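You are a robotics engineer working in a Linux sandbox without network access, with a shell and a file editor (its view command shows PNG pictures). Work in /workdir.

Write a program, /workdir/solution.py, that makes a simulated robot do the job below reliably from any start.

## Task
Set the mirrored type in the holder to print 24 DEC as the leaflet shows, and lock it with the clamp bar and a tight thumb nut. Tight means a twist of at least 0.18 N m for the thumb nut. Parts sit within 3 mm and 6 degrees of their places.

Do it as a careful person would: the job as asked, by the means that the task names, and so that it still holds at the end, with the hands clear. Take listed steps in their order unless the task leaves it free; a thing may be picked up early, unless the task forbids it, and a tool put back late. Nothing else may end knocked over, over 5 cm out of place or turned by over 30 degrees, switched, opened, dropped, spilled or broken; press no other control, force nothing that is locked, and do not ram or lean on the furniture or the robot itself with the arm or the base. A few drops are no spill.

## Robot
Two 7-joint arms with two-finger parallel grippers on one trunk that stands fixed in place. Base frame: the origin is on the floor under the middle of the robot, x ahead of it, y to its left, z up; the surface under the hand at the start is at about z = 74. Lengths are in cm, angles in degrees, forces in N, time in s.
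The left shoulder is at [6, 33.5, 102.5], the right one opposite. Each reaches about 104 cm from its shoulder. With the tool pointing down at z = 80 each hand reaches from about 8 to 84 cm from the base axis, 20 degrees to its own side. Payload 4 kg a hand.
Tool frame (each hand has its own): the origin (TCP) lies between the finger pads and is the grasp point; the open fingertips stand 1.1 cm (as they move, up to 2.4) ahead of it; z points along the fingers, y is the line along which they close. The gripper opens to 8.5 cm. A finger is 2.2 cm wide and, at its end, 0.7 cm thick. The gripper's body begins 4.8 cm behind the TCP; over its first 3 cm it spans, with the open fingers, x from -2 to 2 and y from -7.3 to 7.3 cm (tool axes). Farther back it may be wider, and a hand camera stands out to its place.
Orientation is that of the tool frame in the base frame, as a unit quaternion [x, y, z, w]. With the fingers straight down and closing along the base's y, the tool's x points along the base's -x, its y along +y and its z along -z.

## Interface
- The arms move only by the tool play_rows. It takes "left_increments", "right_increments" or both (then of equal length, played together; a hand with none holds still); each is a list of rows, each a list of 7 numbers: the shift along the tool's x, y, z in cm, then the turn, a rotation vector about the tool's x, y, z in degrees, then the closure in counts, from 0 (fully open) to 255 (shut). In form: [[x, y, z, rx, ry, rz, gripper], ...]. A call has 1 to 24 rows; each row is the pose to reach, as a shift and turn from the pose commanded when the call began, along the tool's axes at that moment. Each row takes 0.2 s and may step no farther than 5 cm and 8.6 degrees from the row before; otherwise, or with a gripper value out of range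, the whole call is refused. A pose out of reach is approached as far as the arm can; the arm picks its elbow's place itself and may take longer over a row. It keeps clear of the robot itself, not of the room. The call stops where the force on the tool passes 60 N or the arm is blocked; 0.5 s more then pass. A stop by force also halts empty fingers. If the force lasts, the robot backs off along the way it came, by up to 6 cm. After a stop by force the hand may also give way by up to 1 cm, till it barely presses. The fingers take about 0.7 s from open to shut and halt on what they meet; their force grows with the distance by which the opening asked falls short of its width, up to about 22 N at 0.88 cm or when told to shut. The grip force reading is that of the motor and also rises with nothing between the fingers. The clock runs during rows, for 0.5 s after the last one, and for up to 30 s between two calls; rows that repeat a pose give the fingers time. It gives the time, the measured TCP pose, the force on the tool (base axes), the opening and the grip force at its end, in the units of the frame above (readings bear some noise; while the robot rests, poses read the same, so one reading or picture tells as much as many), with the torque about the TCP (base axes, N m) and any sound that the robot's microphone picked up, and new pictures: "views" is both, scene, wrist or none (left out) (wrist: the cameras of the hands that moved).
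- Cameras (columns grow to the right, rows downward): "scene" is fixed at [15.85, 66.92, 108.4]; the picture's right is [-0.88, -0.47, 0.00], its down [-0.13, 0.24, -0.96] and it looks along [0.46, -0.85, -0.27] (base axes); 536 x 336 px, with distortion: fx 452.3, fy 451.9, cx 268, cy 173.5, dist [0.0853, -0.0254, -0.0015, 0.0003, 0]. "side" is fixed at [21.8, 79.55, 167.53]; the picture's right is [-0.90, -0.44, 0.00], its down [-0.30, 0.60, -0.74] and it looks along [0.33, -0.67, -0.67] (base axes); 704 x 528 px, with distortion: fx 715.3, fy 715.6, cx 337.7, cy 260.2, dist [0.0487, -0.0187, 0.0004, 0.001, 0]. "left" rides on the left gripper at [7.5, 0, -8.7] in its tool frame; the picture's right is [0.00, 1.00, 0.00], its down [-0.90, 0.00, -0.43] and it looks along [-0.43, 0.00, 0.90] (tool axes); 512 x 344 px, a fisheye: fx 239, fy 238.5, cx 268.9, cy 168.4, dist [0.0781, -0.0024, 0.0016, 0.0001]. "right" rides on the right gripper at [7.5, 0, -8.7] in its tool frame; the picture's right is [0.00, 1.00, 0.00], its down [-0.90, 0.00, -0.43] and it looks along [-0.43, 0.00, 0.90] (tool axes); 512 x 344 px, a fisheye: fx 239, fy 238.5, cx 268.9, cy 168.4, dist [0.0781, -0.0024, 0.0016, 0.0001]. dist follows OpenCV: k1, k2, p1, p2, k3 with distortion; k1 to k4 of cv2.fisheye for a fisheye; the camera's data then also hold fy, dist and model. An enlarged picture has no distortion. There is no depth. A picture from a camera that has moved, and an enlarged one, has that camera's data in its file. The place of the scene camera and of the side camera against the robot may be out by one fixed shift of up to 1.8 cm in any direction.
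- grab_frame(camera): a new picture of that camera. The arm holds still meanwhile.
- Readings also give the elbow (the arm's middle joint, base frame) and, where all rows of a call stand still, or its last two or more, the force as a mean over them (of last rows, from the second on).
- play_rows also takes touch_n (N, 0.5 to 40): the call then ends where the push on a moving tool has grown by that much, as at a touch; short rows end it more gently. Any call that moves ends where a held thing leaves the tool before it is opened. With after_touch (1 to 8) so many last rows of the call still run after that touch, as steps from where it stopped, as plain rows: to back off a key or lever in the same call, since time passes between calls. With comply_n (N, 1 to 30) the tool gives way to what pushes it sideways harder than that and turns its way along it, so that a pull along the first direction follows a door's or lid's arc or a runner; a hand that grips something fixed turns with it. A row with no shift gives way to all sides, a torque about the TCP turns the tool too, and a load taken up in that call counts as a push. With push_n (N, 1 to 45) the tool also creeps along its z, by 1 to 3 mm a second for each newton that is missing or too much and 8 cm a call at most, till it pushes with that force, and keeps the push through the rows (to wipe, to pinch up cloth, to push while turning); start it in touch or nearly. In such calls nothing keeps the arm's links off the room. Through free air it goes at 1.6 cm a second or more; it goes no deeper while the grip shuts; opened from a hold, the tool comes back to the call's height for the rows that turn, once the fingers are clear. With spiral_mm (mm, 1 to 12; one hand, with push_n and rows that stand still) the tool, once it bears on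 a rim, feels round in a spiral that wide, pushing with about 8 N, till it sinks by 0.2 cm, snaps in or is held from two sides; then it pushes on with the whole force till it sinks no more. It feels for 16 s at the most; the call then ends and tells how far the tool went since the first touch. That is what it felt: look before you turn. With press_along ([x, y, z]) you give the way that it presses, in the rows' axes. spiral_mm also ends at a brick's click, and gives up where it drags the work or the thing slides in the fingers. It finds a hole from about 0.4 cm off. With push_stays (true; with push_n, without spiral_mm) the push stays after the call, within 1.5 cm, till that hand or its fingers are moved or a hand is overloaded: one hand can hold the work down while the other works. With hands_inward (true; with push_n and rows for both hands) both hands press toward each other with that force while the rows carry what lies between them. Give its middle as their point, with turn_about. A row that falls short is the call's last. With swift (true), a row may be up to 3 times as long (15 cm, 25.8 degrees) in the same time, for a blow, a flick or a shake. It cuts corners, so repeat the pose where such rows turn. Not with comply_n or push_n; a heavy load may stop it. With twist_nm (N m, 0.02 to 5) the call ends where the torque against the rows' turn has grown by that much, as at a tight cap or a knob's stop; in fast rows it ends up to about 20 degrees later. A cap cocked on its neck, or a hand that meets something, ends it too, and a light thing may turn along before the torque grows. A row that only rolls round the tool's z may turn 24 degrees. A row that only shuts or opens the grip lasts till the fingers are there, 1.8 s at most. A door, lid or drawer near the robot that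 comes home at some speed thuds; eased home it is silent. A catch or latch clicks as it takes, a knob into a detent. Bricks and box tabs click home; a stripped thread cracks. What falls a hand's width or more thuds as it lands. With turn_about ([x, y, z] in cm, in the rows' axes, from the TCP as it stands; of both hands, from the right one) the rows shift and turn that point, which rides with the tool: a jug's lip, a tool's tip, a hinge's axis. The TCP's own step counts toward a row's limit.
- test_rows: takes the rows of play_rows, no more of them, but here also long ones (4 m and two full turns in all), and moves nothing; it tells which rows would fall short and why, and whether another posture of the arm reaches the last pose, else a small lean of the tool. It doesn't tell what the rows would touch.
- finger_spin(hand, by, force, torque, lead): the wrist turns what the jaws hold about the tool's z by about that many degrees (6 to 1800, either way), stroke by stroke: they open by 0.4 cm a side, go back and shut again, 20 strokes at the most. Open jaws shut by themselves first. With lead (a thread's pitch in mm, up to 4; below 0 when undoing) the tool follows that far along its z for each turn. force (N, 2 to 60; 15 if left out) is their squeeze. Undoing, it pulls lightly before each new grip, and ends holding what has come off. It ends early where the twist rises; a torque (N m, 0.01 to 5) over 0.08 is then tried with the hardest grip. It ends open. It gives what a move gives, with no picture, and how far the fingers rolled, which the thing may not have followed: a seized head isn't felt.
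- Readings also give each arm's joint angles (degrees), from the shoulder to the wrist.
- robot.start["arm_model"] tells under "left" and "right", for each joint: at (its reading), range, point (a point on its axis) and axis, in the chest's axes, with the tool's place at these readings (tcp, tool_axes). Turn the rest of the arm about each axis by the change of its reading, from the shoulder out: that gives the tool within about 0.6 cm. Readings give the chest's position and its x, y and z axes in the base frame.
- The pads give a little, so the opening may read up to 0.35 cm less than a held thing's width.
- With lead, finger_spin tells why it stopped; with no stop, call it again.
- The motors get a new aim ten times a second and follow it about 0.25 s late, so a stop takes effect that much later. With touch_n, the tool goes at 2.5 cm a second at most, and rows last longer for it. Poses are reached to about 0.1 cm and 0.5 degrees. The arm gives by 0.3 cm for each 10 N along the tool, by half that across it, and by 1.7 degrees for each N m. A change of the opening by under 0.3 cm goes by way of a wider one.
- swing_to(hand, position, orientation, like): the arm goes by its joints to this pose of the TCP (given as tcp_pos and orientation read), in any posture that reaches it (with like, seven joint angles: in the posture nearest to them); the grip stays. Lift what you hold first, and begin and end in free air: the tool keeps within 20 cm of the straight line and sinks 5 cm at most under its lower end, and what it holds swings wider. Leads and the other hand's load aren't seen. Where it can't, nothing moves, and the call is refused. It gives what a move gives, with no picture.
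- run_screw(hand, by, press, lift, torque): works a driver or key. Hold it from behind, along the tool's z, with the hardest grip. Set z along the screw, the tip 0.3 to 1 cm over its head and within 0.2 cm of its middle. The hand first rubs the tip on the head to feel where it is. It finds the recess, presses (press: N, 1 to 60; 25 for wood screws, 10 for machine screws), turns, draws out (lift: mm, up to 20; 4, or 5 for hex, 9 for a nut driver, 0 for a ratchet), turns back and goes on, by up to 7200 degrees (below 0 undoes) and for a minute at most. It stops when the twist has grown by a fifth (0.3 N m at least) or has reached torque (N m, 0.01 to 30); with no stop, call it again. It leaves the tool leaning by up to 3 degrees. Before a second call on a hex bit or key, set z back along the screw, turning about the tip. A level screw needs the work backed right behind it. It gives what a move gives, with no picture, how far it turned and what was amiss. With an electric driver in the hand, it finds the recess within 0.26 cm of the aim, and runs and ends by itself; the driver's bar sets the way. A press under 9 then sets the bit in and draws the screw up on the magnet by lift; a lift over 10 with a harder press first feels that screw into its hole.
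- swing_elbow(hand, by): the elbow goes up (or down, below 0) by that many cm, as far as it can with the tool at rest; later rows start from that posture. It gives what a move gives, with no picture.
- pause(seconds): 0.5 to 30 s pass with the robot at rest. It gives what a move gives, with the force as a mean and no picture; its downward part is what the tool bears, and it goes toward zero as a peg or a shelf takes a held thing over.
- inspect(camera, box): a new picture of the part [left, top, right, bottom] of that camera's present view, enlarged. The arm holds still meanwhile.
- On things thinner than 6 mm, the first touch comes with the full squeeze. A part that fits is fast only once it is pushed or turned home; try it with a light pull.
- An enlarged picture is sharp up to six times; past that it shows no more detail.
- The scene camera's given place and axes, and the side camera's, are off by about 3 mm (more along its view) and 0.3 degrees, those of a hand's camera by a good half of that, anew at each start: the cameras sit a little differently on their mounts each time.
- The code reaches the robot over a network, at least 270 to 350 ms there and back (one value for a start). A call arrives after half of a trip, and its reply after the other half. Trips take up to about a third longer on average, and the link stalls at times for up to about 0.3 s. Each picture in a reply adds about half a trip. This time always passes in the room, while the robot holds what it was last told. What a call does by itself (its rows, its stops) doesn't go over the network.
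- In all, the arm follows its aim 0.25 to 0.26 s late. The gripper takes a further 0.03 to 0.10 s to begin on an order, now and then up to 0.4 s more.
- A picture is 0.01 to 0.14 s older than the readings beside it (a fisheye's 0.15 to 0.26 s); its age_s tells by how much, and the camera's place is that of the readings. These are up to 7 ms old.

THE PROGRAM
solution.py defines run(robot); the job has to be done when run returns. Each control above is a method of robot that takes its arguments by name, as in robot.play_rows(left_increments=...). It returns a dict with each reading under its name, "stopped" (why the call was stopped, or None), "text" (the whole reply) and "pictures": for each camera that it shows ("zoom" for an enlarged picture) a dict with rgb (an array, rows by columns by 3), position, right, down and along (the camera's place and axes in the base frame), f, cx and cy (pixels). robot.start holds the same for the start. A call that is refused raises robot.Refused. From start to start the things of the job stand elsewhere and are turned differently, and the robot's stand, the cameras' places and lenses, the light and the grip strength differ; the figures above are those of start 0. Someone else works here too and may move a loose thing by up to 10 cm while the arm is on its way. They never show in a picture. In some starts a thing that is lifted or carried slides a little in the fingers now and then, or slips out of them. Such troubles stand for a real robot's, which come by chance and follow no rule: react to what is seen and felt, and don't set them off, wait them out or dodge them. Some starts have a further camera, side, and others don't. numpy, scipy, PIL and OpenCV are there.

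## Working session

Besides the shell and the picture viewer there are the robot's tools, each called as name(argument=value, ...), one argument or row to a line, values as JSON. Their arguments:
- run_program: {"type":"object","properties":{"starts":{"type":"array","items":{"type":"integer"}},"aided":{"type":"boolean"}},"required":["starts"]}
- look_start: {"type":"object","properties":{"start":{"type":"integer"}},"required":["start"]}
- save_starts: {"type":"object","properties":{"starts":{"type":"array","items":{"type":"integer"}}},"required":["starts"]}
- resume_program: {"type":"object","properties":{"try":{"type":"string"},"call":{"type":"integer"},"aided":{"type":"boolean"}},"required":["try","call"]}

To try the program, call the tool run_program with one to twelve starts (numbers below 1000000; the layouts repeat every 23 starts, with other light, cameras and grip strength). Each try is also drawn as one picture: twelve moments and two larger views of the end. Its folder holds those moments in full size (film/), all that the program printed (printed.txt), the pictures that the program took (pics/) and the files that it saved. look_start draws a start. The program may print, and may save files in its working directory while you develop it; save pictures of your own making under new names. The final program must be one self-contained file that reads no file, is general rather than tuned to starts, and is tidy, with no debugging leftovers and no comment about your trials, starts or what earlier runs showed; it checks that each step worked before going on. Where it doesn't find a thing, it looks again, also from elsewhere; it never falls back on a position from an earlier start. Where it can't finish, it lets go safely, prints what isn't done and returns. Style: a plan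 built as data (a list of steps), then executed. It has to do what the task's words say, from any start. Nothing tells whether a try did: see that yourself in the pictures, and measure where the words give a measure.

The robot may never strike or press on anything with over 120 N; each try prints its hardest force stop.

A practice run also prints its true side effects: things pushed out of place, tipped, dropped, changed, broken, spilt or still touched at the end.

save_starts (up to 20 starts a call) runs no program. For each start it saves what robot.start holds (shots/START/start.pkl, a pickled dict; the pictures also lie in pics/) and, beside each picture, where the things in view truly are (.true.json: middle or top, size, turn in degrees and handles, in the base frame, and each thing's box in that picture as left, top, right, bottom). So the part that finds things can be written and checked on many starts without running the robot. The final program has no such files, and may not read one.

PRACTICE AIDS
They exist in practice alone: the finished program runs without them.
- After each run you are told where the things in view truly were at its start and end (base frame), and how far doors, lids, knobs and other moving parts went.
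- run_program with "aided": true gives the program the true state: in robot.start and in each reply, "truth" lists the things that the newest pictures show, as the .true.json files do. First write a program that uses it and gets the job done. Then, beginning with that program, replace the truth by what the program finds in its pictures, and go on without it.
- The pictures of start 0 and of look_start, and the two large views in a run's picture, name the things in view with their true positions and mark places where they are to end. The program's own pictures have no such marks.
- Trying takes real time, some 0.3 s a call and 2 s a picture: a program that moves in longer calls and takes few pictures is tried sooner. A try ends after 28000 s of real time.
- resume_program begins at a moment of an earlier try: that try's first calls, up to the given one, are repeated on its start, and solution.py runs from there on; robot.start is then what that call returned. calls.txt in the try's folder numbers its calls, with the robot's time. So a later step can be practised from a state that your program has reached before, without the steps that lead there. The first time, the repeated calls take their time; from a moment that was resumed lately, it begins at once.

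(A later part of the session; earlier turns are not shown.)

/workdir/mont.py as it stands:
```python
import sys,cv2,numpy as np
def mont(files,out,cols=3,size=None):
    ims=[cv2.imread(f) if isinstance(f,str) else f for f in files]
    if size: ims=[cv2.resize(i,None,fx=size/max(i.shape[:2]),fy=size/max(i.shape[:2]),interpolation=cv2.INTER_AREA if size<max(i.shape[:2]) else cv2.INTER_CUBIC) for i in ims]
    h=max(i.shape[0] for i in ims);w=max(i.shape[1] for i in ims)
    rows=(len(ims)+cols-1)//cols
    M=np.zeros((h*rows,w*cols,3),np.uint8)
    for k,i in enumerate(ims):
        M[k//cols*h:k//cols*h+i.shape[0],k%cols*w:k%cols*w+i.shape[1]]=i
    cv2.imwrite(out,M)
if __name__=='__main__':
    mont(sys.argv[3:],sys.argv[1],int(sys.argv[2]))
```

```bash
cd /workdir; sed -n 1120,1345p solution.py
```

```text
        views = [self.look(middle, 25, 11, way) for way in (Z, heading(135, 35), heading(225, 35))]
        known = self.scene.get(name)
        found = known and self.scene.track(name, [known.pose], views)
        if not found or found.quality < 0.7:
            guesses = [thing.pose for view in views for point in self.scene.strays(view, name)
                       for thing in hunt(name, view, point) if not self.scene.is_sunk(thing)]
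            found = guesses and self.scene.track(name, guesses, views)
        if found and found.quality > 0.5 and not self.scene.is_sunk(found):
            self.scene.put(name, found.pose)

    def look_at(self, target, distance, radius, way=Z):
        """A view with the arm that is nearer to the target, unless the one in use is near enough."""
        if abs(target[1] - self.arm.shoulder[1]) > 45:
            self.use("left" if target[1] > 0 else "right")
        return self.look(target, distance, radius, way)

    def read_blanks(self):
        """Look at the face of each block whose glyph has not shown yet."""
        for thing in [thing for thing in self.scene.things if thing.name == BLANK]:
            self.scene.drop(thing)
            self.notice(self.look_at(middle_of(thing), 20, 7, unit(thing.pose[:3, 2] + 1.05 * Z)))

    def find(self, name, near=None):
        """Look for a part: round the given place, on the holder, then all over the table from several sides.

        A lying block whose glyph can't be read is taken for the one sought, to be checked once it stands.
        """
        def searches():
            for way in (Z, heading(150, 25)) * (near is not None):
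                yield self.notice(self.look_at((*near[:2], TABLE + 1), 30, 19, way))
            yield
            yield self.search_holder(name)
            for way in (heading(120, 25), heading(240, 25), Z):
                for side in sorted(self.arms, key=lambda side: side != self.arm.side):
                    self.use(side)
                    yield self.survey(way)

        if self.scene.get(name) and near is None:
            return
        self.scene.in_doubt = True
        for _ in searches():
            if not self.scene.get(name):
                self.read_blanks()
            blank = self.scene.get(BLANK)
            if not self.scene.get(name) and name in GLYPHS and blank and blank.pose[2, 2] < 0.7:
                self.scene.put(name, blank.pose)
            if self.scene.get(name):
                return
        raise Mishap(f"{name} is not to be seen")


# ---------------------------------------------------------------- choosing how to take a part

# A grip is the tool's pose in the part's frame; a move takes a part with it to a goal, or drags it if its opening is 0.
Grip = namedtuple("Grip", "cost tool width slack", defaults=(0.45,))
Move = namedtuple("Move", "side grip symmetry opening goal final")
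# A handle tells where a part may be pinched, and how it may be left halfway to being the right way up.
Handle = namedtuple("Handle", "core sides depths slides symmetries halfway")
BLOCK_HANDLE = Handle(1.4 * Z, ((Y, 2.4), (X, 2.2)), (0.1, -0.15, -0.4), (0, 0.25, 0.5, 0.75, 0.95), (0,),
                      [-22 * X, 22 * X, 22 * Y, -22 * Y] + LYING[:3])
HANDLES = {
    "bar": Handle(0.54 * Z, ((Y, 3.78), (Z, 1.08)), (0.25, 0.05, -0.2), (0, 1.2), (0, 180), [60 * X, -60 * X]),
    "nut": Handle(2.05 * Z, ((Y, 2.7),), (0.9, 0.45, 0.2, -0.1, -0.4), (0,), range(0, 360, 30), LYING[:2]),
}
FOOT_BULK = Bulk([FOOT], 0.3)
STAGES = sorted(product(range(41, 60, 3), range(-15, 16, 3)), key=lambda spot: norm(np.subtract(spot, (48, 0))))


def handle_of(name):
    return HANDLES.get(name, BLOCK_HANDLE)


def points_down(tool, within=62):
    return angle(tool[:3, 2], -Z) < within


@lru_cache(None)
def grips_of(name):
    """The ways of pinching a part, the surest first."""
    handle, grips = handle_of(name), []
    slides = sorted({side * slide for slide in handle.slides for side in (-1, 1)})
    leans = [0] + [side * lean for lean in (8, 16, 24, 32, 45, 58, 75, 90, 105, 122, 135, 150, 165) for side in (-1, 1)]
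    for (axis, width), side, lean, skew in product(handle.sides, (1, -1), leans + [180], (0, -4, 4, -8, 8)):
        across, down = side * axis, -Y if axis is Z else -Z
        tool = np.eye(4)
        tool[:3, :3] = np.c_[np.cross(across, down), across, down]
        tool = tool @ turn(lean * Y) @ turn(skew * X)
        for (shallow, depth), slide in product(enumerate(handle.depths), slides):
            pose = shift(handle.core) @ tool @ shift(slide, 0, depth - tip_ahead(width))
            if name in HANDLES:
                sound = not skew or depth >= 0.2
            else:
                sound = axis is X or gap_between(hand_bulk(width)[0], pose, FOOT_BULK, np.eye(4)) > 0.25
            if sound:
                grips.append(Grip(6 * shallow + 2 * handle.slides.index(abs(slide)) + 8 * abs(skew), pose, width))
    return grips


def rough_grips(name, pose):
    """Level pinches of a part as it lies, whatever its tilt: it turns between the fingers as they close."""
    hull, core, grips = BULKS[name].hull, carry(pose, handle_of(name).core), []
    for yaw, lean, (shallow, depth) in product(range(0, 360, 10), (0, -18, 18), enumerate((0.3, -0.1, -0.5, -0.9))):
        tool = inv(pose) @ shift(core) @ tool_turn(yaw) @ turn(lean * Y)
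        across = carry(inv(tool), hull)[:, 1]
        width, skew = np.ptp(across), np.degrees(np.arccos(abs(tool[:3, 1]).max().clip(0, 1)))
        if width < 6:
            tool = tool @ shift(0, across.min() + width / 2, depth - tip_ahead(min(width, 3)))
            grips.append(Grip(12 * shallow + skew, tool, width, width - 0.9))
    return grips


class Planner:
    """Chooses an arm, a grip and, where the part can't go straight to its place, a spot to set it down on the way."""

    def __init__(self, arms, scene):
        self.arms, self.scene = arms, scene

    def fits(self, name, pose, width, margin=0.1):
        fingers, rest = hand_bulk(round(width, 1))
        return self.scene.room(fingers, pose, name) > margin and self.scene.room(rest, pose, name) > 0.45

    def reaches(self, arm, pose):
        """Whether the arm gets down to the pose and up again, short of where the other one waits."""
        if abs(pose[1, 3] - arm.shoulder[1]) > 54:
            return False
        return arm.reaches(pose) and arm.reaches(arm.lifted(pose @ shift(0, 0, -3)) @ shift(0, 0, -1.5), 0.2)

    def opening_for(self, name, pose, grip):
        """The opening with which the hand gets round the part, or None."""
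        if self.fits(name, pose, grip.width):
            for spare in (2.0, 1.2, 0.6):
                if all(self.fits(name, pose @ shift(0, 0, -back), grip.width + spare) for back in (0, 1.5, 3)):
                    return grip.width + spare
        return None

    def can_open(self, name, pose, width, margin=0.1):
        return all(self.fits(name, shift(0, 0, rise) @ pose, width + spare, margin)
                   for rise, spare in product((0, 1.5), (-0.2, 0.5)))

    def can_leave(self, arm, name, pose, width):
        return self.reaches(arm, pose) and self.can_open(name, pose, width)

    def takes(self, name, grips, in_use):
        """The arms and grips that can take the part where it lies, the best first."""
        choices, pose = [], self.scene.get(name).pose
        for degrees in handle_of(name).symmetries:
            symmetry = turn(degrees * Z)
            for grip in grips:
                tool = pose @ symmetry @ grip.tool
                lean = angle(tool[:3, 2], -Z)
                for side in self.arms if points_down(tool) else ():
                    twist = angle(tool[:3, 0], self.arms[side].aim[:3, 0])
                    cost = grip.cost + 0.5 * lean + 4 * (side != in_use) + 0.03 * twist
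                    choices.append((cost, len(choices), side, grip, symmetry, tool))
        for _, _, side, grip, symmetry, tool in sorted(choices):
            if self.reaches(self.arms[side], tool):
                yield side, grip, symmetry, tool

    def free_spots(self, name):
        """The few spots, in reach of both arms, with the most room for the part."""
        def room(spot):
            point = [[*spot, TABLE + 0.5]]
            gaps = [BULKS[thing.name].gaps(carry(inv(thing.pose), point)).min() + 2.5 * (thing.name == "mat")
                    for thing in self.scene.things if thing.name != name]
            return min(*gaps, BULKS[name].radius + 4.5)

        return sorted(STAGES, key=room, reverse=True)[:6]

    def stage_for(self, arm, name, grip, rests, spots):
        """A pose on one of the spots at which this grip can leave the part. A lying part gets its top to one side."""
        bulk, now = BULKS[name], yaw_and_lean(arm.aim)[0]
        for rest in (turn(rest) for rest in rests if points_down(turn(rest) @ grip.tool)):
            rest = shift(-carry(rest, bulk.middle) * [1, 1, 0] - carry(rest, bulk.hull)[:, 2].min() * Z) @ rest
            if not self.can_open(name, shift(0, 0, TABLE) @ rest @ grip.tool, grip.width + 0.7):
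                continue
            yaws = now - yaw_and_lean(rest @ grip.tool)[0] + np.array(sorted(range(-180, 180, 30), key=abs))
            for spot, yaw in product(spots, yaws):
                pose = shift(*spot, TABLE) @ turn(yaw * Z) @ rest
                if -0.65 < pose[0, 2] < 0.1 and self.can_leave(arm, name, pose @ grip.tool, grip.width + 0.7):
                    return pose
        return None

    def move_for(self, name, places, in_use):
        """The next move that brings the part nearer to one of these places, which are all alike."""
        limit = 17 if name in HANDLES else 33
        final = [grip for grip in grips_of(name) if points_down(grip.tool, limit) and abs(grip.tool[1, 1]) > 0.9999]
        for side, grip, symmetry, tool in self.takes(name, final, in_use):
            arm = self.arms[side]
            handiest = sorted(places, key=lambda place: abs(arm.posture(place @ grip.tool).roll))
            goal = next((place for place in handiest if self.can_leave(arm, name, place @ grip.tool, grip.width)), None)
            opening = goal is not None and self.opening_for(name, tool, grip)
            if opening:
                return Move(side, grip, symmetry, opening, goal, True)
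        spots, pose = self.free_spots(name), self.scene.get(name).pose
        for grips, rests in ((grips_of(name), UPRIGHT), (grips_of(name), handle_of(name).halfway),
                             (rough_grips(name, pose), [rotvec_of(pose)])):
            usable = [grip for grip in grips if any(points_down(turn(rest) @ grip.tool) for rest in rests)]
            for side, grip, symmetry, tool in self.takes(name, usable, in_use):
                opening = self.opening_for(name, tool, grip)
                goal = self.stage_for(self.arms[side], name, grip, rests, spots) if opening else None
                if goal is not None:
                    return Move(side, grip, symmetry, opening, goal, False)
        return self.drag_for(name, in_use)

    def drag_for(self, name, in_use):
        """With shut fingers on top of the part, the drag that best lets a hand take it afterwards."""
        thing, bulk = self.scene.get(name), BULKS[name]
        takes = list(islice(self.takes(name, grips_of(name), in_use), 8))

        def merit(offset):
            gaps = np.array([min(gap_between(bulk, shift(t * offset) @ thing.pose, BULKS[other.name], other.pose)
                                 for other in self.scene.things if other is not thing) for t in (0.1, 0.4, 0.7, 1)])
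            opening = max((self.opening_for(name, shift(offset) @ tool, grip) or grip.width) - grip.width
                          for _, grip, _, tool in takes) if takes else 0
            farness = norm((middle_of(thing) + offset)[:2] - STAGES[0])
            return 10 * np.minimum(gaps, 0.3).sum() + 2 * opening - 0.1 * farness - 0.1 * norm(offset)

        offset = max((length * heading(way) for length in (2, 4, 7) for way in range(0, 360, 20)), key=merit)
        top = np.r_[middle_of(thing)[:2], corners_of(thing)[:, 2].max()]
        for lean, yaw, arm in product((0, 10, 20), range(0, 360, 20), self.arms.values()):
            pose = shift(top) @ tool_turn(yaw, lean * arm.outward(top)) @ shift(0, 0, -tip_ahead(0))
            if all(self.reaches(arm, tool) and self.fits(name, tool, 0) for tool in (pose, shift(offset) @ pose)):
                grip = Grip(0, inv(thing.pose) @ pose, 0)
                return Move(arm.side, grip, np.eye(4), 0, shift(offset) @ thing.pose, False)
        raise Mishap(f"no hand gets at {name}")
```

```bash
cd /workdir; sed -n 1345,1790p solution.py
```

```text
    def upright_tool(self, point, ahead, in_use):
        """An arm and a pose, as near the vertical as it can reach, with the point so far ahead of the TCP."""
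        for lean, side in product((0, 2, 4, 6), sorted(self.arms, key=lambda side: side != in_use)):
            arm = self.arms[side]
            poses = [shift(point) @ tool_turn(yaw, lean * arm.outward(point)) @ shift(0, 0, -ahead)
                     for yaw in range(0, 360, 30)]
            pose = min(poses, key=lambda pose: abs(arm.posture(pose).roll))
            if self.reaches(arm, pose):
                return side, pose
        raise Mishap(f"no hand reaches {point.round()}")


# ---------------------------------------------------------------- handling

ROW = ("2", "4", "spacer", "D", "E", "C")  # mirrored type reads from the right end of the holder
END_WALL, TYPE_TOP, BAR_TOP, THREAD_TOP = 6.715, FLOOR + 3.0, SHELF + 1.12, STUD_TOP - 0.53
BAR_DROP = 1.72  # how high the type keeps the fingers, and so the bar, over the bar's place
TWIST = 0.25  # N m, with a margin over the 0.18 that counts as tight
PLACES = {**{name: shift(END_WALL - 1.1 - 2.2 * slot, ROW_Y, FLOOR) for slot, name in enumerate(ROW)},
          "bar": shift(0, 0, SHELF), "nut": shift(0, 0, BAR_TOP)}
SLIDES = [shift(x, 0, z) @ turn(tilt * Y) for x, z, tilt in product((0, -0.6, 0.6), (0, 0.6), (0, -15, 15))]
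Load = namedtuple("Load", "name pose width")


class Handler(Lookout):
    """Measures parts, picks them up and sets them down."""

    def __init__(self, robot):
        super().__init__(robot)
        self.planner = Planner(self.arms, self.scene)
        self.last_part = None
        self.load = None

    def measure(self, name, hover):
        """Fix a part's pose from two sides, ending at the hover pose. Tells whether it is still about where it was."""
        thing, arm = self.scene.get(name), self.arm
        middle, radius = middle_of(thing), SHAPES[name].radius + 1.5
        way = Z if angle(carry(hover, CAMERA[:3, 3]) - middle, Z) > 18 else -hover[:3, 2]
        views = [self.look(middle, 15 + radius, radius, way, yaw_and_lean(hover)[0])]
        self.notice(arm.picture(middle, radius + 5), (RED, BRASS, BEIGE))
        self.travel(arm, hover)
        views.append(arm.picture(middle, radius))
        found = self.scene.track(name, [thing.pose @ alike for alike in lookalikes(name)], views)
        if found.quality < 0.65:
            found = self.scene.track(name, [guess.pose for guess in [found, *hunt(name, views[0], middle)]], views)
            found = self.scene.track(name, [found.pose @ alike for alike in lookalikes(name)], views)
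        self.scene.forget(name)
        if found.quality < 0.5 or name in GLYPHS and not may_bear(name, found.pose, views):
            self.find(name, middle)
            return False
        self.scene.put(name, found.pose)
        self.scene.in_doubt = False
        return True

    def grasp_of(self, name, move):
        return self.scene.get(name).pose @ move.symmetry @ move.grip.tool

    def hover_for(self, name, move):
        return self.arm.lifted(self.grasp_of(name, move) @ shift(0, 0, -3))

    def approach(self, name, places):
        """Bring a hand over the part, look at it afresh, and give the move to make from there."""
        self.last_part = name
        for _ in range(6):
            self.find(name)
            move = self.planner.move_for(name, places, self.arm.side)
            arm = self.use(move.side)
            hover = self.hover_for(name, move)
            if self.measure(name, hover):
                move = self.planner.move_for(name, places, self.arm.side)
                if move.side == arm.side and is_near(hover, self.hover_for(name, move), 3, 35):
                    return move
        raise Mishap(f"{name} could not be measured")

    def reach(self, name, grasp, opening):
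        """From just above, bring the open fingers round a part."""
        arm, over = self.arm, grasp @ shift(0, 0, -3)
        arm.open_to(opening)
        if arm.move(over, 0.8, touch_n=8) or arm.settle(over, 0.08) or arm.move(grasp, 0.3, touch_n=6):
            raise Mishap(f"the fingers met something on their way to {name}")

    def pick(self, name, move):
        arm, grasp = self.arm, self.grasp_of(name, move)
        self.reach(name, grasp, move.opening)
        arm.shut()
        if not -move.grip.slack < arm.width - move.grip.width < 0.3:
            raise Mishap(f"the fingers did not close on {name}")
        core, planned = handle_of(name).core, inv(move.grip.tool)
        miss = carry(inv(arm.pose) @ self.scene.get(name).pose, core) - carry(planned, core)
        self.load = Load(name, shift(miss * [1, 0, 1]) @ planned, min(move.grip.width, arm.width + 0.45))
        self.scene.forget(name)
        stopped = self.rise()
        self.check_hold()
        if stopped and arm.force[2] < -10:
            self.release(0.6)
            raise Mishap(f"{name} is stuck where it lies")

    def drag(self, name, move):
        """Press on a part that has no room for the fingers, and draw it into the open."""
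        arm, offset = self.arm, (move.goal - self.scene.get(name).pose)[:3, 3]
        arm.shut()
        if arm.move(shift(0, 0, -1.5) @ self.grasp_of(name, move), 0.25, touch_n=5):
            arm.move(shift(offset) @ arm.aim, 0.3, push_n=14)
        self.scene.put(name, move.goal)
        self.withdraw(0)

    def advance(self, name, places):
        """Make the next move with a part, and give it. After a final one the part is in the hand."""
        move = self.approach(name, places)
        if not move.opening:
            self.drag(name, move)
            return move
        self.pick(name, move)
        if not move.final:
            self.set_down(move.goal)
        return move

    def fetch(self, name, places):
        """Take the part, by way of free spots if need be, with a grip that suits one of the places. Gives that one."""
        for _ in range(6):
            move = self.advance(name, places)
            if move.final:
                return move.goal
        raise Mishap(f"no grip on {name} suits its place")

    def check_hold(self):
        if self.arm.width < self.load.width - 0.6:
            raise Mishap(f"{self.load.name} slipped out of the fingers")

    def outline(self):
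        """The corners of what the hand holds, in the tool frame."""
        return carry(self.load.pose, BULKS[self.load.name].hull) if self.load else ()

    def rise(self):
        return self.arm.move(self.arm.lifted(self.arm.aim, self.outline()), 0.5, touch_n=20)

    def regard(self):
        """See how the part sits in the fingers now, and tell whether it showed. It can slide between the pads."""
        self.check_hold()
        arm, (name, held, width) = self.arm, self.load
        shape = SHAPES[name]
        view = arm.picture(carry(arm.pose @ held, shape.middle), shape.radius + 1.2)
        axes = np.kron(np.eye(2), arm.pose[:3, :3])
        firm, loose = (axes @ np.diag([give, 30, give, 300, 20 * give, 300]) @ axes.T for give in (3, 0.1))
        found = self.scene.track(name, [arm.pose @ held], [view], firm)
        slides = SLIDES[:1] if found.quality > 0.65 else SLIDES
        slid = self.scene.track(name, [arm.pose @ slide @ held for slide in slides], [view], loose)
        if slid.quality > found.quality + 0.08:
            found = slid
        if found.quality > 0.4:
            self.load = Load(name, inv(arm.pose) @ found.pose, width)
        return found.quality > 0.4

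    def bring(self, goal):
        """Carry the part to just over a goal."""
        self.travel(self.arm, self.arm.lifted(goal @ inv(self.load.pose), self.outline()), self.outline())

    def way_left(self, goal):
        """Where the part is, in the axes of its goal."""
        return (inv(goal) @ self.arm.pose @ self.load.pose)[:3, 3]

    def feed(self, goal, step, force):
        """Move the part toward a pose till something holds it up. Gives what is left of the way."""
        for _ in range(5):
            before = self.arm.pose
            stopped = self.arm.move(goal @ inv(self.load.pose), step, touch_n=force)
            self.check_hold()
            if not stopped or norm((self.arm.pose - before)[:3, 3]) < 0.07:
                break
        return self.way_left(goal)

    def release(self, spare):
        name, held, width = self.load
        self.scene.put(name, self.arm.pose @ held)
        self.withdraw(width + spare)

    def withdraw(self, opening):
        """Lift the empty hand clear. Pressing shifts the arm's aim, so that is then taken afresh from the reading."""
        arm, self.load = self.arm, None
        arm.open_to(opening)
        self.rise()
        arm.open_to(8.5)
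        arm.aim = shift(arm.pose[:3, 3]) @ spin(arm.aim)

    def set_down(self, goal):
        self.bring(goal)
        self.regard()
        if self.feed(shift(0, 0, 0.6) @ goal, 0.5, 4)[2] < 0.3:
            self.feed(shift(0, 0, -0.6) @ goal, 0.15, 3)
        self.release(1.2)

    def let_go(self):
        """Set down on a free spot what the hand holds, and lift the open hand clear."""
        arm = self.arm
        arm.play([arm.aim] * 3)
        if not self.load or arm.width < 0.5:
            return self.withdraw(min(arm.width + (arm.closure == SHUT), 8.5))
        self.load = self.load._replace(width=min(self.load.width, arm.width + 0.3))
        self.rise()
        self.regard()
        name, held, width = self.load
        rests, spots = UPRIGHT + handle_of(name).halfway, self.planner.free_spots(name)
        goal = self.planner.stage_for(arm, name, Grip(0, inv(held), width), rests, spots)
        if goal is not None:
            return self.set_down(goal)
        arm.move(shift(0, 0, TABLE - arm.aim[2, 3]) @ arm.aim, 0.3, touch_n=3)
        self.release(1.2)


class Setter(Handler):
    """The steps of the job."""

    @property
    def holder(self):
        return self.scene.get("holder").pose

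    def place_of(self, name):
        return self.holder @ PLACES[name]

    def review(self, names):
        """Look from two sides at those of the parts that should be in their places, and note which of them are."""
        names = [name for name in names if self.scene.get(name)
                 and norm((self.scene.get(name).pose - self.place_of(name))[:2, 3]) < 0.8]
        if not names:
            return
        corners = np.vstack([carry(self.place_of(name), BULKS[name].hull) for name in names])
        middle = corners.mean(0)
        radius = norm(corners - middle, axis=1).max() + 1.2
        along = yaw_and_lean(self.holder @ DOWN)[0]
        yaw = along + 180 * round((yaw_and_lean(self.arm.aim)[0] - along) / 180)
        views = [self.look(middle, 15 + 1.3 * radius, radius, heading(yaw + 180, lean), yaw) for lean in (37, 0)]
        for name in names:
            pose, hull = self.scene.get(name).pose, BULKS[name].hull
            places = [self.place_of(name) @ turn(degrees * Z) for degrees in handle_of(name).symmetries]
            place = min(places, key=lambda place: norm(place - pose))
            found = self.scene.track(name, [place, pose], views, np.diag([0, 0, 1, 30, 30, 30]))
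            miss = abs(carry(inv(place) @ found.pose, hull) - hull).max()
            seated = name in self.scene.seated
            if seated and found.share < 0.35:
                continue
            if found.quality < 0.4 or name in GLYPHS and not seated and not may_bear(name, found.pose, views):
                self.scene.forget(name)
            elif miss < (0.55 if seated else 0.33):
                self.scene.seat(name, place if miss < 0.15 else found.pose)
            else:
                self.scene.put(name, found.pose)

    def confirm(self, *names):
        self.review(names)
        for name in names:
            if name not in self.scene.seated:
                raise Mishap(f"{name} is not in its place")

    def hover(self, goal, within):
        """Put the part at a pose in free air, after a look at how it sits in the fingers."""
        shows, (name, held, width) = self.regard(), self.load
        tool = goal @ inv(held)
        if not (shows and self.arm.reaches(tool, 0.1) and self.planner.can_open(name, tool, width, -0.12)):
            raise Mishap(f"{name} has shifted in the fingers")
        if norm(self.feed(goal, 0.3, 4)) > 0.4 or self.arm.settle(tool, within):
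            raise Mishap(f"{name} met something on its way down")

    def insert(self, goal, height, depth):
        """From this height lower the part to a goal, and on by up to this depth. If it catches, try again."""
        for _ in range(3):
            self.hover(goal @ shift(0, 0, height), 0.06)
            self.feed(goal @ shift(0, 0, -depth), 0.12, 5)
            if self.way_left(goal)[2] > 0.25 and self.load.name == "nut":
                self.arm.feel_for_hole()
            if self.way_left(goal)[2] < 0.25:
                return
            self.feed(goal @ shift(0, 0, height), 0.3, 10)
        raise Mishap(f"{self.load.name} did not go into its place")

    def in_the_way(self, name):
        """The other blocks that lie in the channel at or beyond this block's place, the farthest first."""
        place = inv(self.place_of(name))
        spots = [(*carry(place, middle_of(thing)), thing.name) for thing in self.scene.things
                 if thing.name in (*GLYPHS, "spacer") and thing.name != name]
        end = -END_WALL - PLACES[name][0, 3]
        return [other for x, y, z, other in sorted(spots) if end < x < 1.1 and abs(y) < 2 and z > 0.8]

    def set_type(self, name):
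        """Lower a block into the channel a little short of its place, then slide it up to its neighbour."""
        place = self.place_of(name)
        self.find(name)
        self.review([name])
        if name in self.scene.seated:
            return
        for other in self.in_the_way(name):
            self.advance(other, [])
        self.fetch(name, [place])
        self.bring(place @ shift(-0.35, 0, 0))
        self.hover(place @ shift(-0.35, 0, 3.4), 0.1)
        if name == ROW[-1]:
            self.hover(place @ shift(-0.35, 0, 1.3), 0.15)
        self.insert(place @ shift(-0.12 if name == ROW[-1] else -0.35, 0, 0), 1.3, 0.3)
        here = shift(self.arm.pose[:3, 3] + 0.04 * Z) @ spin(self.arm.aim) @ self.load.pose
        for force in (3, 6):
            if self.feed(here @ shift(0.2 - (inv(place) @ here)[0, 3], 0, 0), 0.1, force)[0] > -0.4:
                break
        self.release(0.5)
        self.confirm(name)

    def set_bar(self, name):
        """Thread the bar onto the stud as far as the fingers clear the type, and let it slide down onto its pins."""
        self.confirm(*ROW)
        entry = self.place_of(name) @ shift(0, 0, BAR_DROP)
        self.fetch(name, [entry])
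        self.bring(entry)
        self.insert(entry, 0.85, 0.4)
        self.release(0.6)
        self.confirm(name)

    def is_on_stud(self, name):
        miss = inv(self.place_of(name)) @ self.scene.get(name).pose
        return norm(miss[:2, 3]) < 0.35 and angle(miss[:3, 2], Z) < 12

    def is_cocked(self, name):
        """Whether the part is the bar and hangs on the stud above its place, about square with the row."""
        miss = inv(self.place_of(name)) @ self.scene.get(name).pose
        return name == "bar" and self.is_on_stud(name) and abs(miss[1, 0]) < 0.1 and miss[2, 3] > 0.3

    def ease_down(self, name):
        """Press lightly on the higher end of the cocked bar and draw it over its pin, so that it slides down."""
        ends = carry(self.scene.get(name).pose, grid((-5.4, 5.4), [0], [BAR_TOP - SHELF]))
        spot = ends[ends[:, 2].argmax()]
        side, touch = self.planner.upright_tool(spot, tip_ahead(0), self.arm.side)
        arm = self.use(side)
        self.travel(arm, arm.lifted(touch))
        arm.shut()
        arm.move(shift(0, 0, TABLE + BAR_TOP - spot[2]) @ touch, 0.15, touch_n=4)
        aside = carry(inv(self.holder), spot)[1]
        arm.wipe(-1.8 * aside * self.holder[:3, 1], 8)
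        self.withdraw(0)

    def set_nut(self, name):
        """Put the nut on the stud, take a new, upright grip on it and spin it down till it is tight."""
        self.find(name)
        entries = [self.holder @ shift(0, 0, THREAD_TOP) @ turn(degrees * Z) for degrees in HANDLES[name].symmetries]
        if not self.is_on_stud(name):
            entry = self.fetch(name, entries)
            self.bring(entry)
            self.insert(entry, 0.9, 0.3)
            self.release(1.0)
        head = carry(entries[0], HANDLES[name].core)
        side, grasp = self.planner.upright_tool(head, tip_ahead(2.7) - 0.45, self.arm.side)
        arm = self.use(side)
        if not self.measure(name, arm.lifted(grasp @ shift(0, 0, -3))) or not self.is_on_stud(name):
            raise Mishap("the nut is not on the stud")
        height = np.clip((inv(self.holder) @ self.scene.get(name).pose)[2, 3], BAR_TOP, THREAD_TOP)
        self.reach(name, shift(0, 0, height - THREAD_TOP) @ grasp, 4.4)
        tight = self.tighten()
        self.withdraw(4.4)
        self.scene.put(name, self.place_of(name))
        if not tight:
            raise Mishap("the nut did not get tight")
        self.confirm(name)

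    def tighten(self):
        """Spin the nut till two tries running meet the full twist. Tells whether they did."""
        arm, firm = self.arm, 0
        for _ in range(7):
            reply = arm.robot.finger_spin(hand=arm.side, by=900, torque=TWIST, lead=1.0)
            arm.read(reply)
            arm.aim = arm.pose
            firm = firm + 1 if "to the torque asked" in (reply["stopped"] or "") else 0
            if firm > 1 and reply["fingers rolled"] < 45:
                return True
        return False

    def take_bearings(self, side):
        """Find the leaflet and the holder, measure the holder with this arm's camera, and look over its side."""
        self.use(side)
        self.look((50, 15 * self.arm.sign, TABLE), 30, 19)
        if not self.scene.get("leaflet"):
            self.find_leaflet()
        if not self.scene.get("holder"):
            self.find_holder()
        self.measure_holder()
        self.survey()

    def recover(self):
        """After a mishap: free the hand, find the part last handled, get it off the type, and check the holder."""
        self.let_go()
        name, scene = self.last_part, self.scene
        if not name:
            return
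        spot = middle_of(scene.get(name)) if scene.get(name) else self.arm.pose[:3, 3]
        scene.clear(spot, 8)
        self.find(name, spot)
        if name not in scene.seated and scene.is_over_holder(name):
            self.search_holder(name)
            if self.is_cocked(name):
                self.ease_down(name)
            elif "bar" not in scene.seated and corners_of(scene.get(name))[:, 2].max() > TABLE + TYPE_TOP + 0.4:
                self.advance(name, [])
        for names in (["bar"], ROW):
            if "bar" not in scene.seated:
                self.review(names)


# ---------------------------------------------------------------- the plan

Step = namedtuple("Step", "label action subject")
PLAN = [
    *(Step(f"bring the {side} arm into posture", Setter.park, side) for side in ("left", "right")),
    *(Step(f"look over the {side} side", Setter.take_bearings, side) for side in ("left", "right")),
    *(Step(f"set the {name} in the holder", Setter.set_type, name) for name in ROW),
    Step("lay on the clamp bar", Setter.set_bar, "bar"),
    Step("tighten the thumb nut", Setter.set_nut, "nut"),
    *(Step(f"take the {side} hand clear", Setter.park, side) for side in ("left", "right")),
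]
MOST_MISHAPS, MOST_ALIKE = 20, 6


def run(robot):
    setter, done, mishaps = Setter(robot), set(), []
    step = PLAN[0]

    def remaining():
        """Parts count as done only while they are seen to be in their places."""
        return [step for step in PLAN
                if not (step.subject in setter.scene.seated if step.subject in PLACES else step in done)]

    while remaining() and len(mishaps) < MOST_MISHAPS and not (mishaps and mishaps.count(mishaps[-1]) >= MOST_ALIKE):
        try:
            if mishaps:
                setter.recover()
            while remaining():
                step = remaining()[0]
                step.action(setter, step.subject)
                done.add(step)
        except Exception as error:
            mishaps.append(f"Could not {step.label}: {error}.")
            print(mishaps[-1])
    if not remaining():
        print("Done: the type is set and locked.")
        return
    try:
        setter.let_go()
    except Exception as error:
        print(f"While letting go: {error}.")
    print("Not done: " + "; ".join(step.label for step in remaining()) + ".")
```

View /workdir/runs/042_start199/film.png

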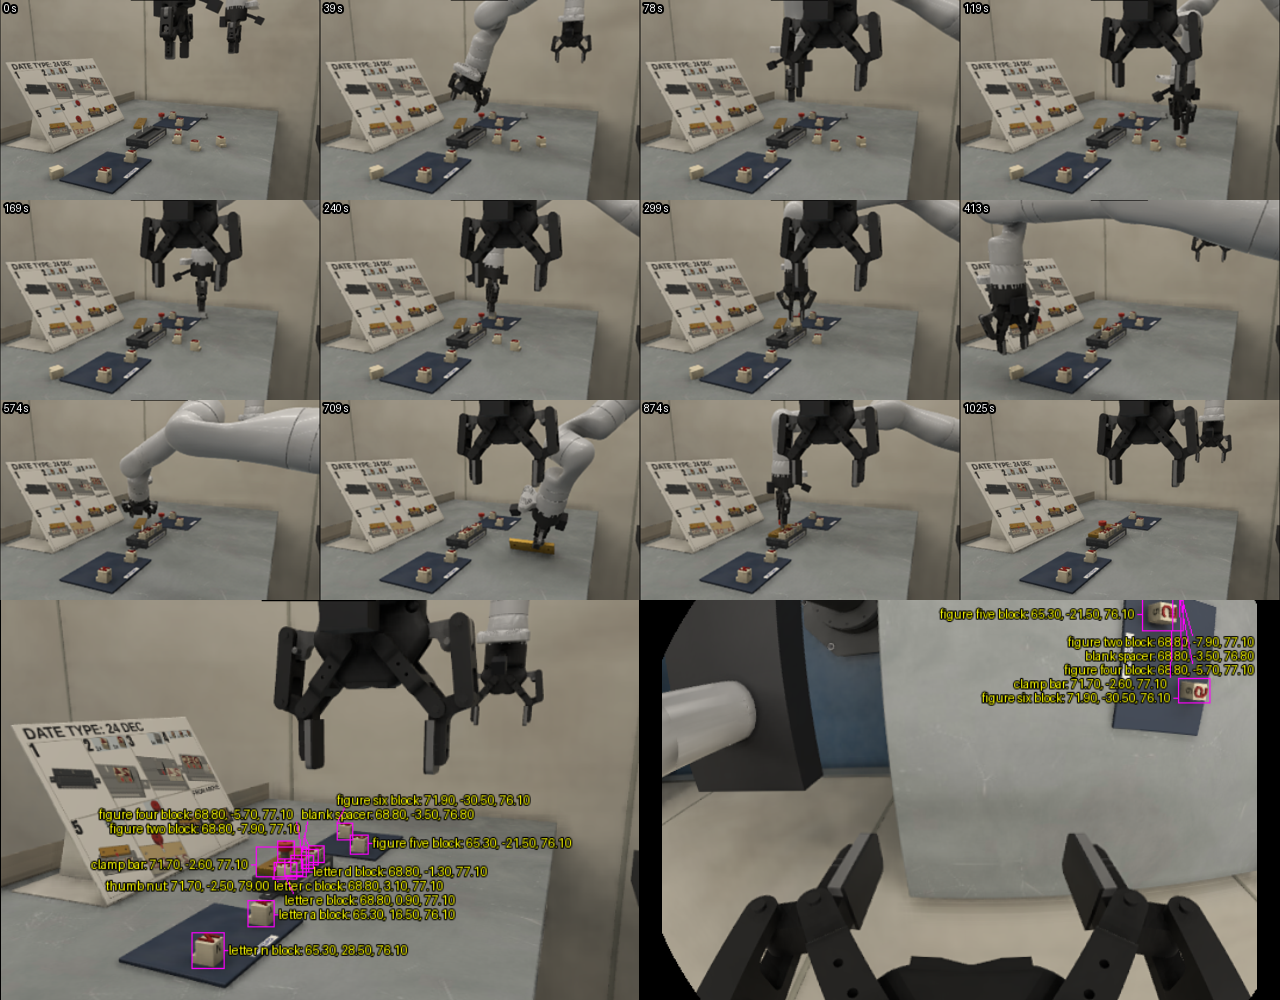

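```bash
cd /workdir; ls runs/042_start196 runs/042_start196/pics | head -30; ls runs/042_start196/pics | wc -l; cut -c1-150 runs/042_start196/calls.txt | sed -n 125,215p; cat dev/psheet.py; cmp solution.py tmp/final_v3.py && echo same; grep -n -i -E "open\(|pickle|truth|imwrite|\.save|start [0-9]|debug" solution.py
```

```text
runs/042_start196:
calls.txt
film
film.png
pics
printed.txt
solution.py

runs/042_start196/pics:
000_left.json
000_left.png
000_right.json
000_right.png
000_scene.json
000_scene.png
000_side.json
000_side.png
006_zoom.json
006_zoom.png
009_zoom.json
009_zoom.png
011_zoom.json
011_zoom.png
014_zoom.json
014_zoom.png
016_zoom.json
016_zoom.png
019_zoom.json
019_zoom.png
021_zoom.json
236
125 203.3 s play_rows
126 203.6 s inspect
127 208.7 s play_rows
128 208.9 s inspect
129 209.4 s inspect
130 211.5 s play_rows
131 211.8 s inspect
132 215.2 s play_rows
133 216.7 s play_rows
134 218.0 s play_rows
135 221.0 s play_rows
136 222.8 s play_rows
137 224.2 s play_rows
138 225.6 s play_rows
139 228.4 s play_rows
140 230.2 s play_rows
141 234.3 s play_rows
142 234.5 s inspect
143 235.2 s inspect
144 238.2 s play_rows
145 238.5 s inspect
146 240.5 s play_rows
147 240.8 s inspect
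148 244.6 s play_rows
149 244.9 s inspect
150 245.3 s inspect
151 247.7 s play_rows
152 247.9 s inspect
153 253.0 s play_rows
154 253.3 s inspect
155 253.7 s inspect
156 255.7 s play_rows
157 256.0 s inspect
158 259.1 s play_rows
159 260.6 s play_rows
160 261.8 s play_rows
161 264.8 s play_rows
162 266.8 s play_rows
163 270.0 s play_rows
164 273.4 s play_rows
165 273.6 s inspect
166 277.2 s play_rows
167 279.1 s play_rows
168 280.6 s play_rows
169 281.9 s play_rows
170 283.3 s play_rows
171 286.1 s play_rows
172 287.7 s play_rows
173 289.7 s play_rows
174 290.0 s inspect
175 290.4 s inspect
176 292.4 s play_rows
177 292.7 s inspect
178 295.3 s play_rows
179 296.8 s play_rows
180 299.6 s play_rows
181 301.2 s play_rows
182 304.6 s play_rows
183 308.8 s play_rows
184 309.1 s inspect
185 311.1 s play_rows
186 311.4 s inspect
187 314.3 s play_rows
188 315.5 s play_rows
189 316.7 s play_rows
190 317.9 s play_rows
191 321.5 s play_rows
192 323.7 s play_rows
193 325.1 s play_rows
194 326.5 s play_rows
195 328.7 s play_rows
196 330.3 s play_rows
197 332.4 s play_rows
198 332.6 s inspect
199 335.2 s play_rows
200 335.4 s inspect
201 341.4 s play_rows
202 343.2 s play_rows
203 347.1 s play_rows
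204 347.4 s inspect
205 347.8 s inspect
206 349.8 s play_rows
207 350.1 s inspect
208 352.2 s play_rows
209 353.6 s play_rows
210 355.2 s play_rows
211 358.0 s play_rows
212 359.8 s play_rows
213 363.2 s play_rows
214 366.6 s play_rows
215 366.9 s inspect
import sys,glob,cv2,numpy as np
sys.path.insert(0,'/workdir')
from mont import mont
d=sys.argv[1]; lo,hi=map(int,sys.argv[2].split('-'))
ims=[]
for f in sorted(glob.glob(d+'/pics/*_zoom.png')):
    n=int(f.split('/')[-1].split('_')[0])
    if lo<=n<=hi:
        im=cv2.imread(f); cv2.putText(im,str(n),(4,40),0,1.4,(0,255,0),3); ims.append(im)
mont(ims,'tmp/a.png',int(sys.argv[3]) if len(sys.argv)>3 else 5,int(sys.argv[4]) if len(sys.argv)>4 else 300)
same
1255:    def can_open(self, name, pose, width, margin=0.1):
1260:        return self.reaches(arm, pose) and self.can_open(name, pose, width)
1293:            if not self.can_open(name, shift(0, 0, TABLE) @ rest @ grip.tool, grip.width + 0.7):
1603:        if not (shows and self.arm.reaches(tool, 0.1) and self.planner.can_open(name, tool, width, -0.12)):
```

```bash
cd /workdir; python dev/psheet.py runs/042_start196 128-157 4 330
```

```text
(no output)
```

View /workdir/tmp/a.png

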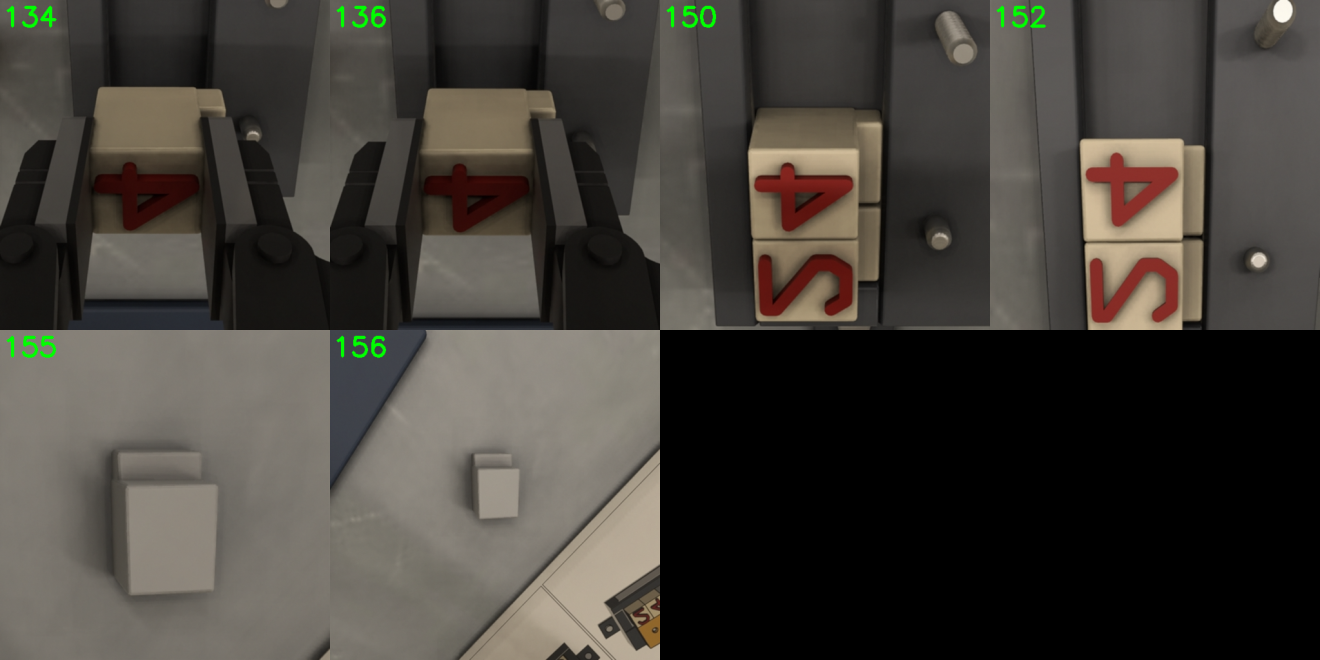

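```bash
cd /workdir; python dev/psheet.py runs/042_start196 155-197 4 330
```

```text
(no output)
```

View /workdir/tmp/a.png

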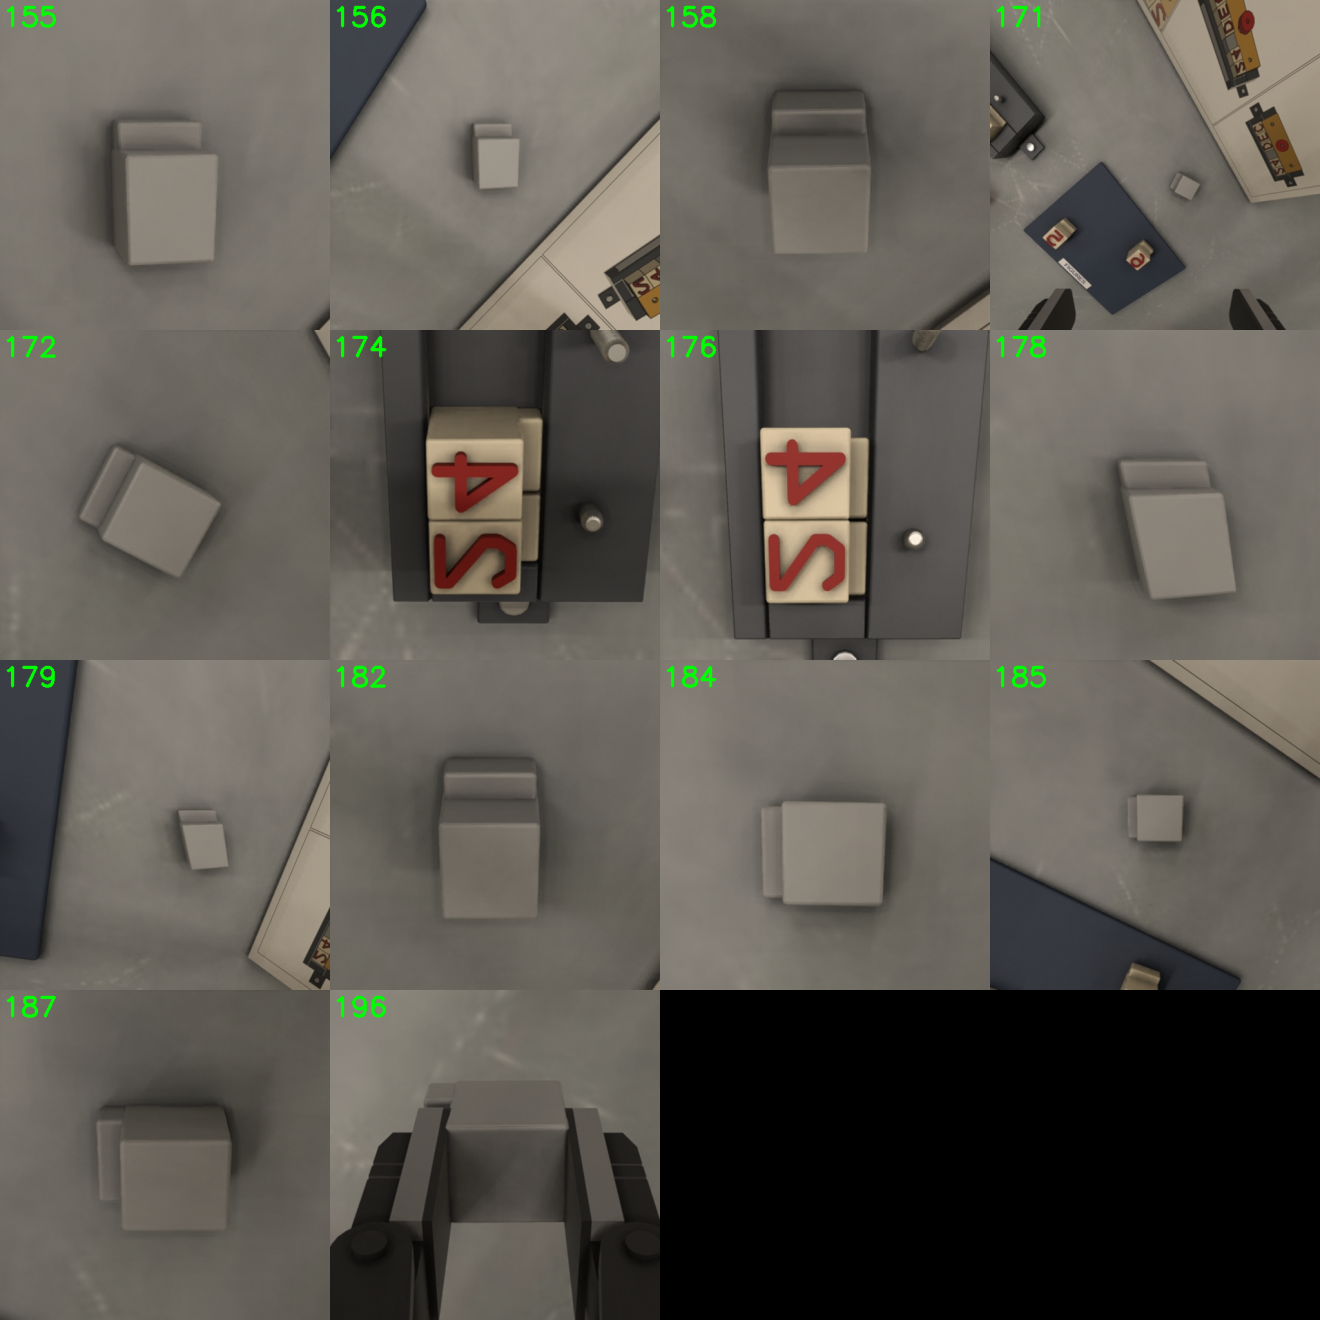

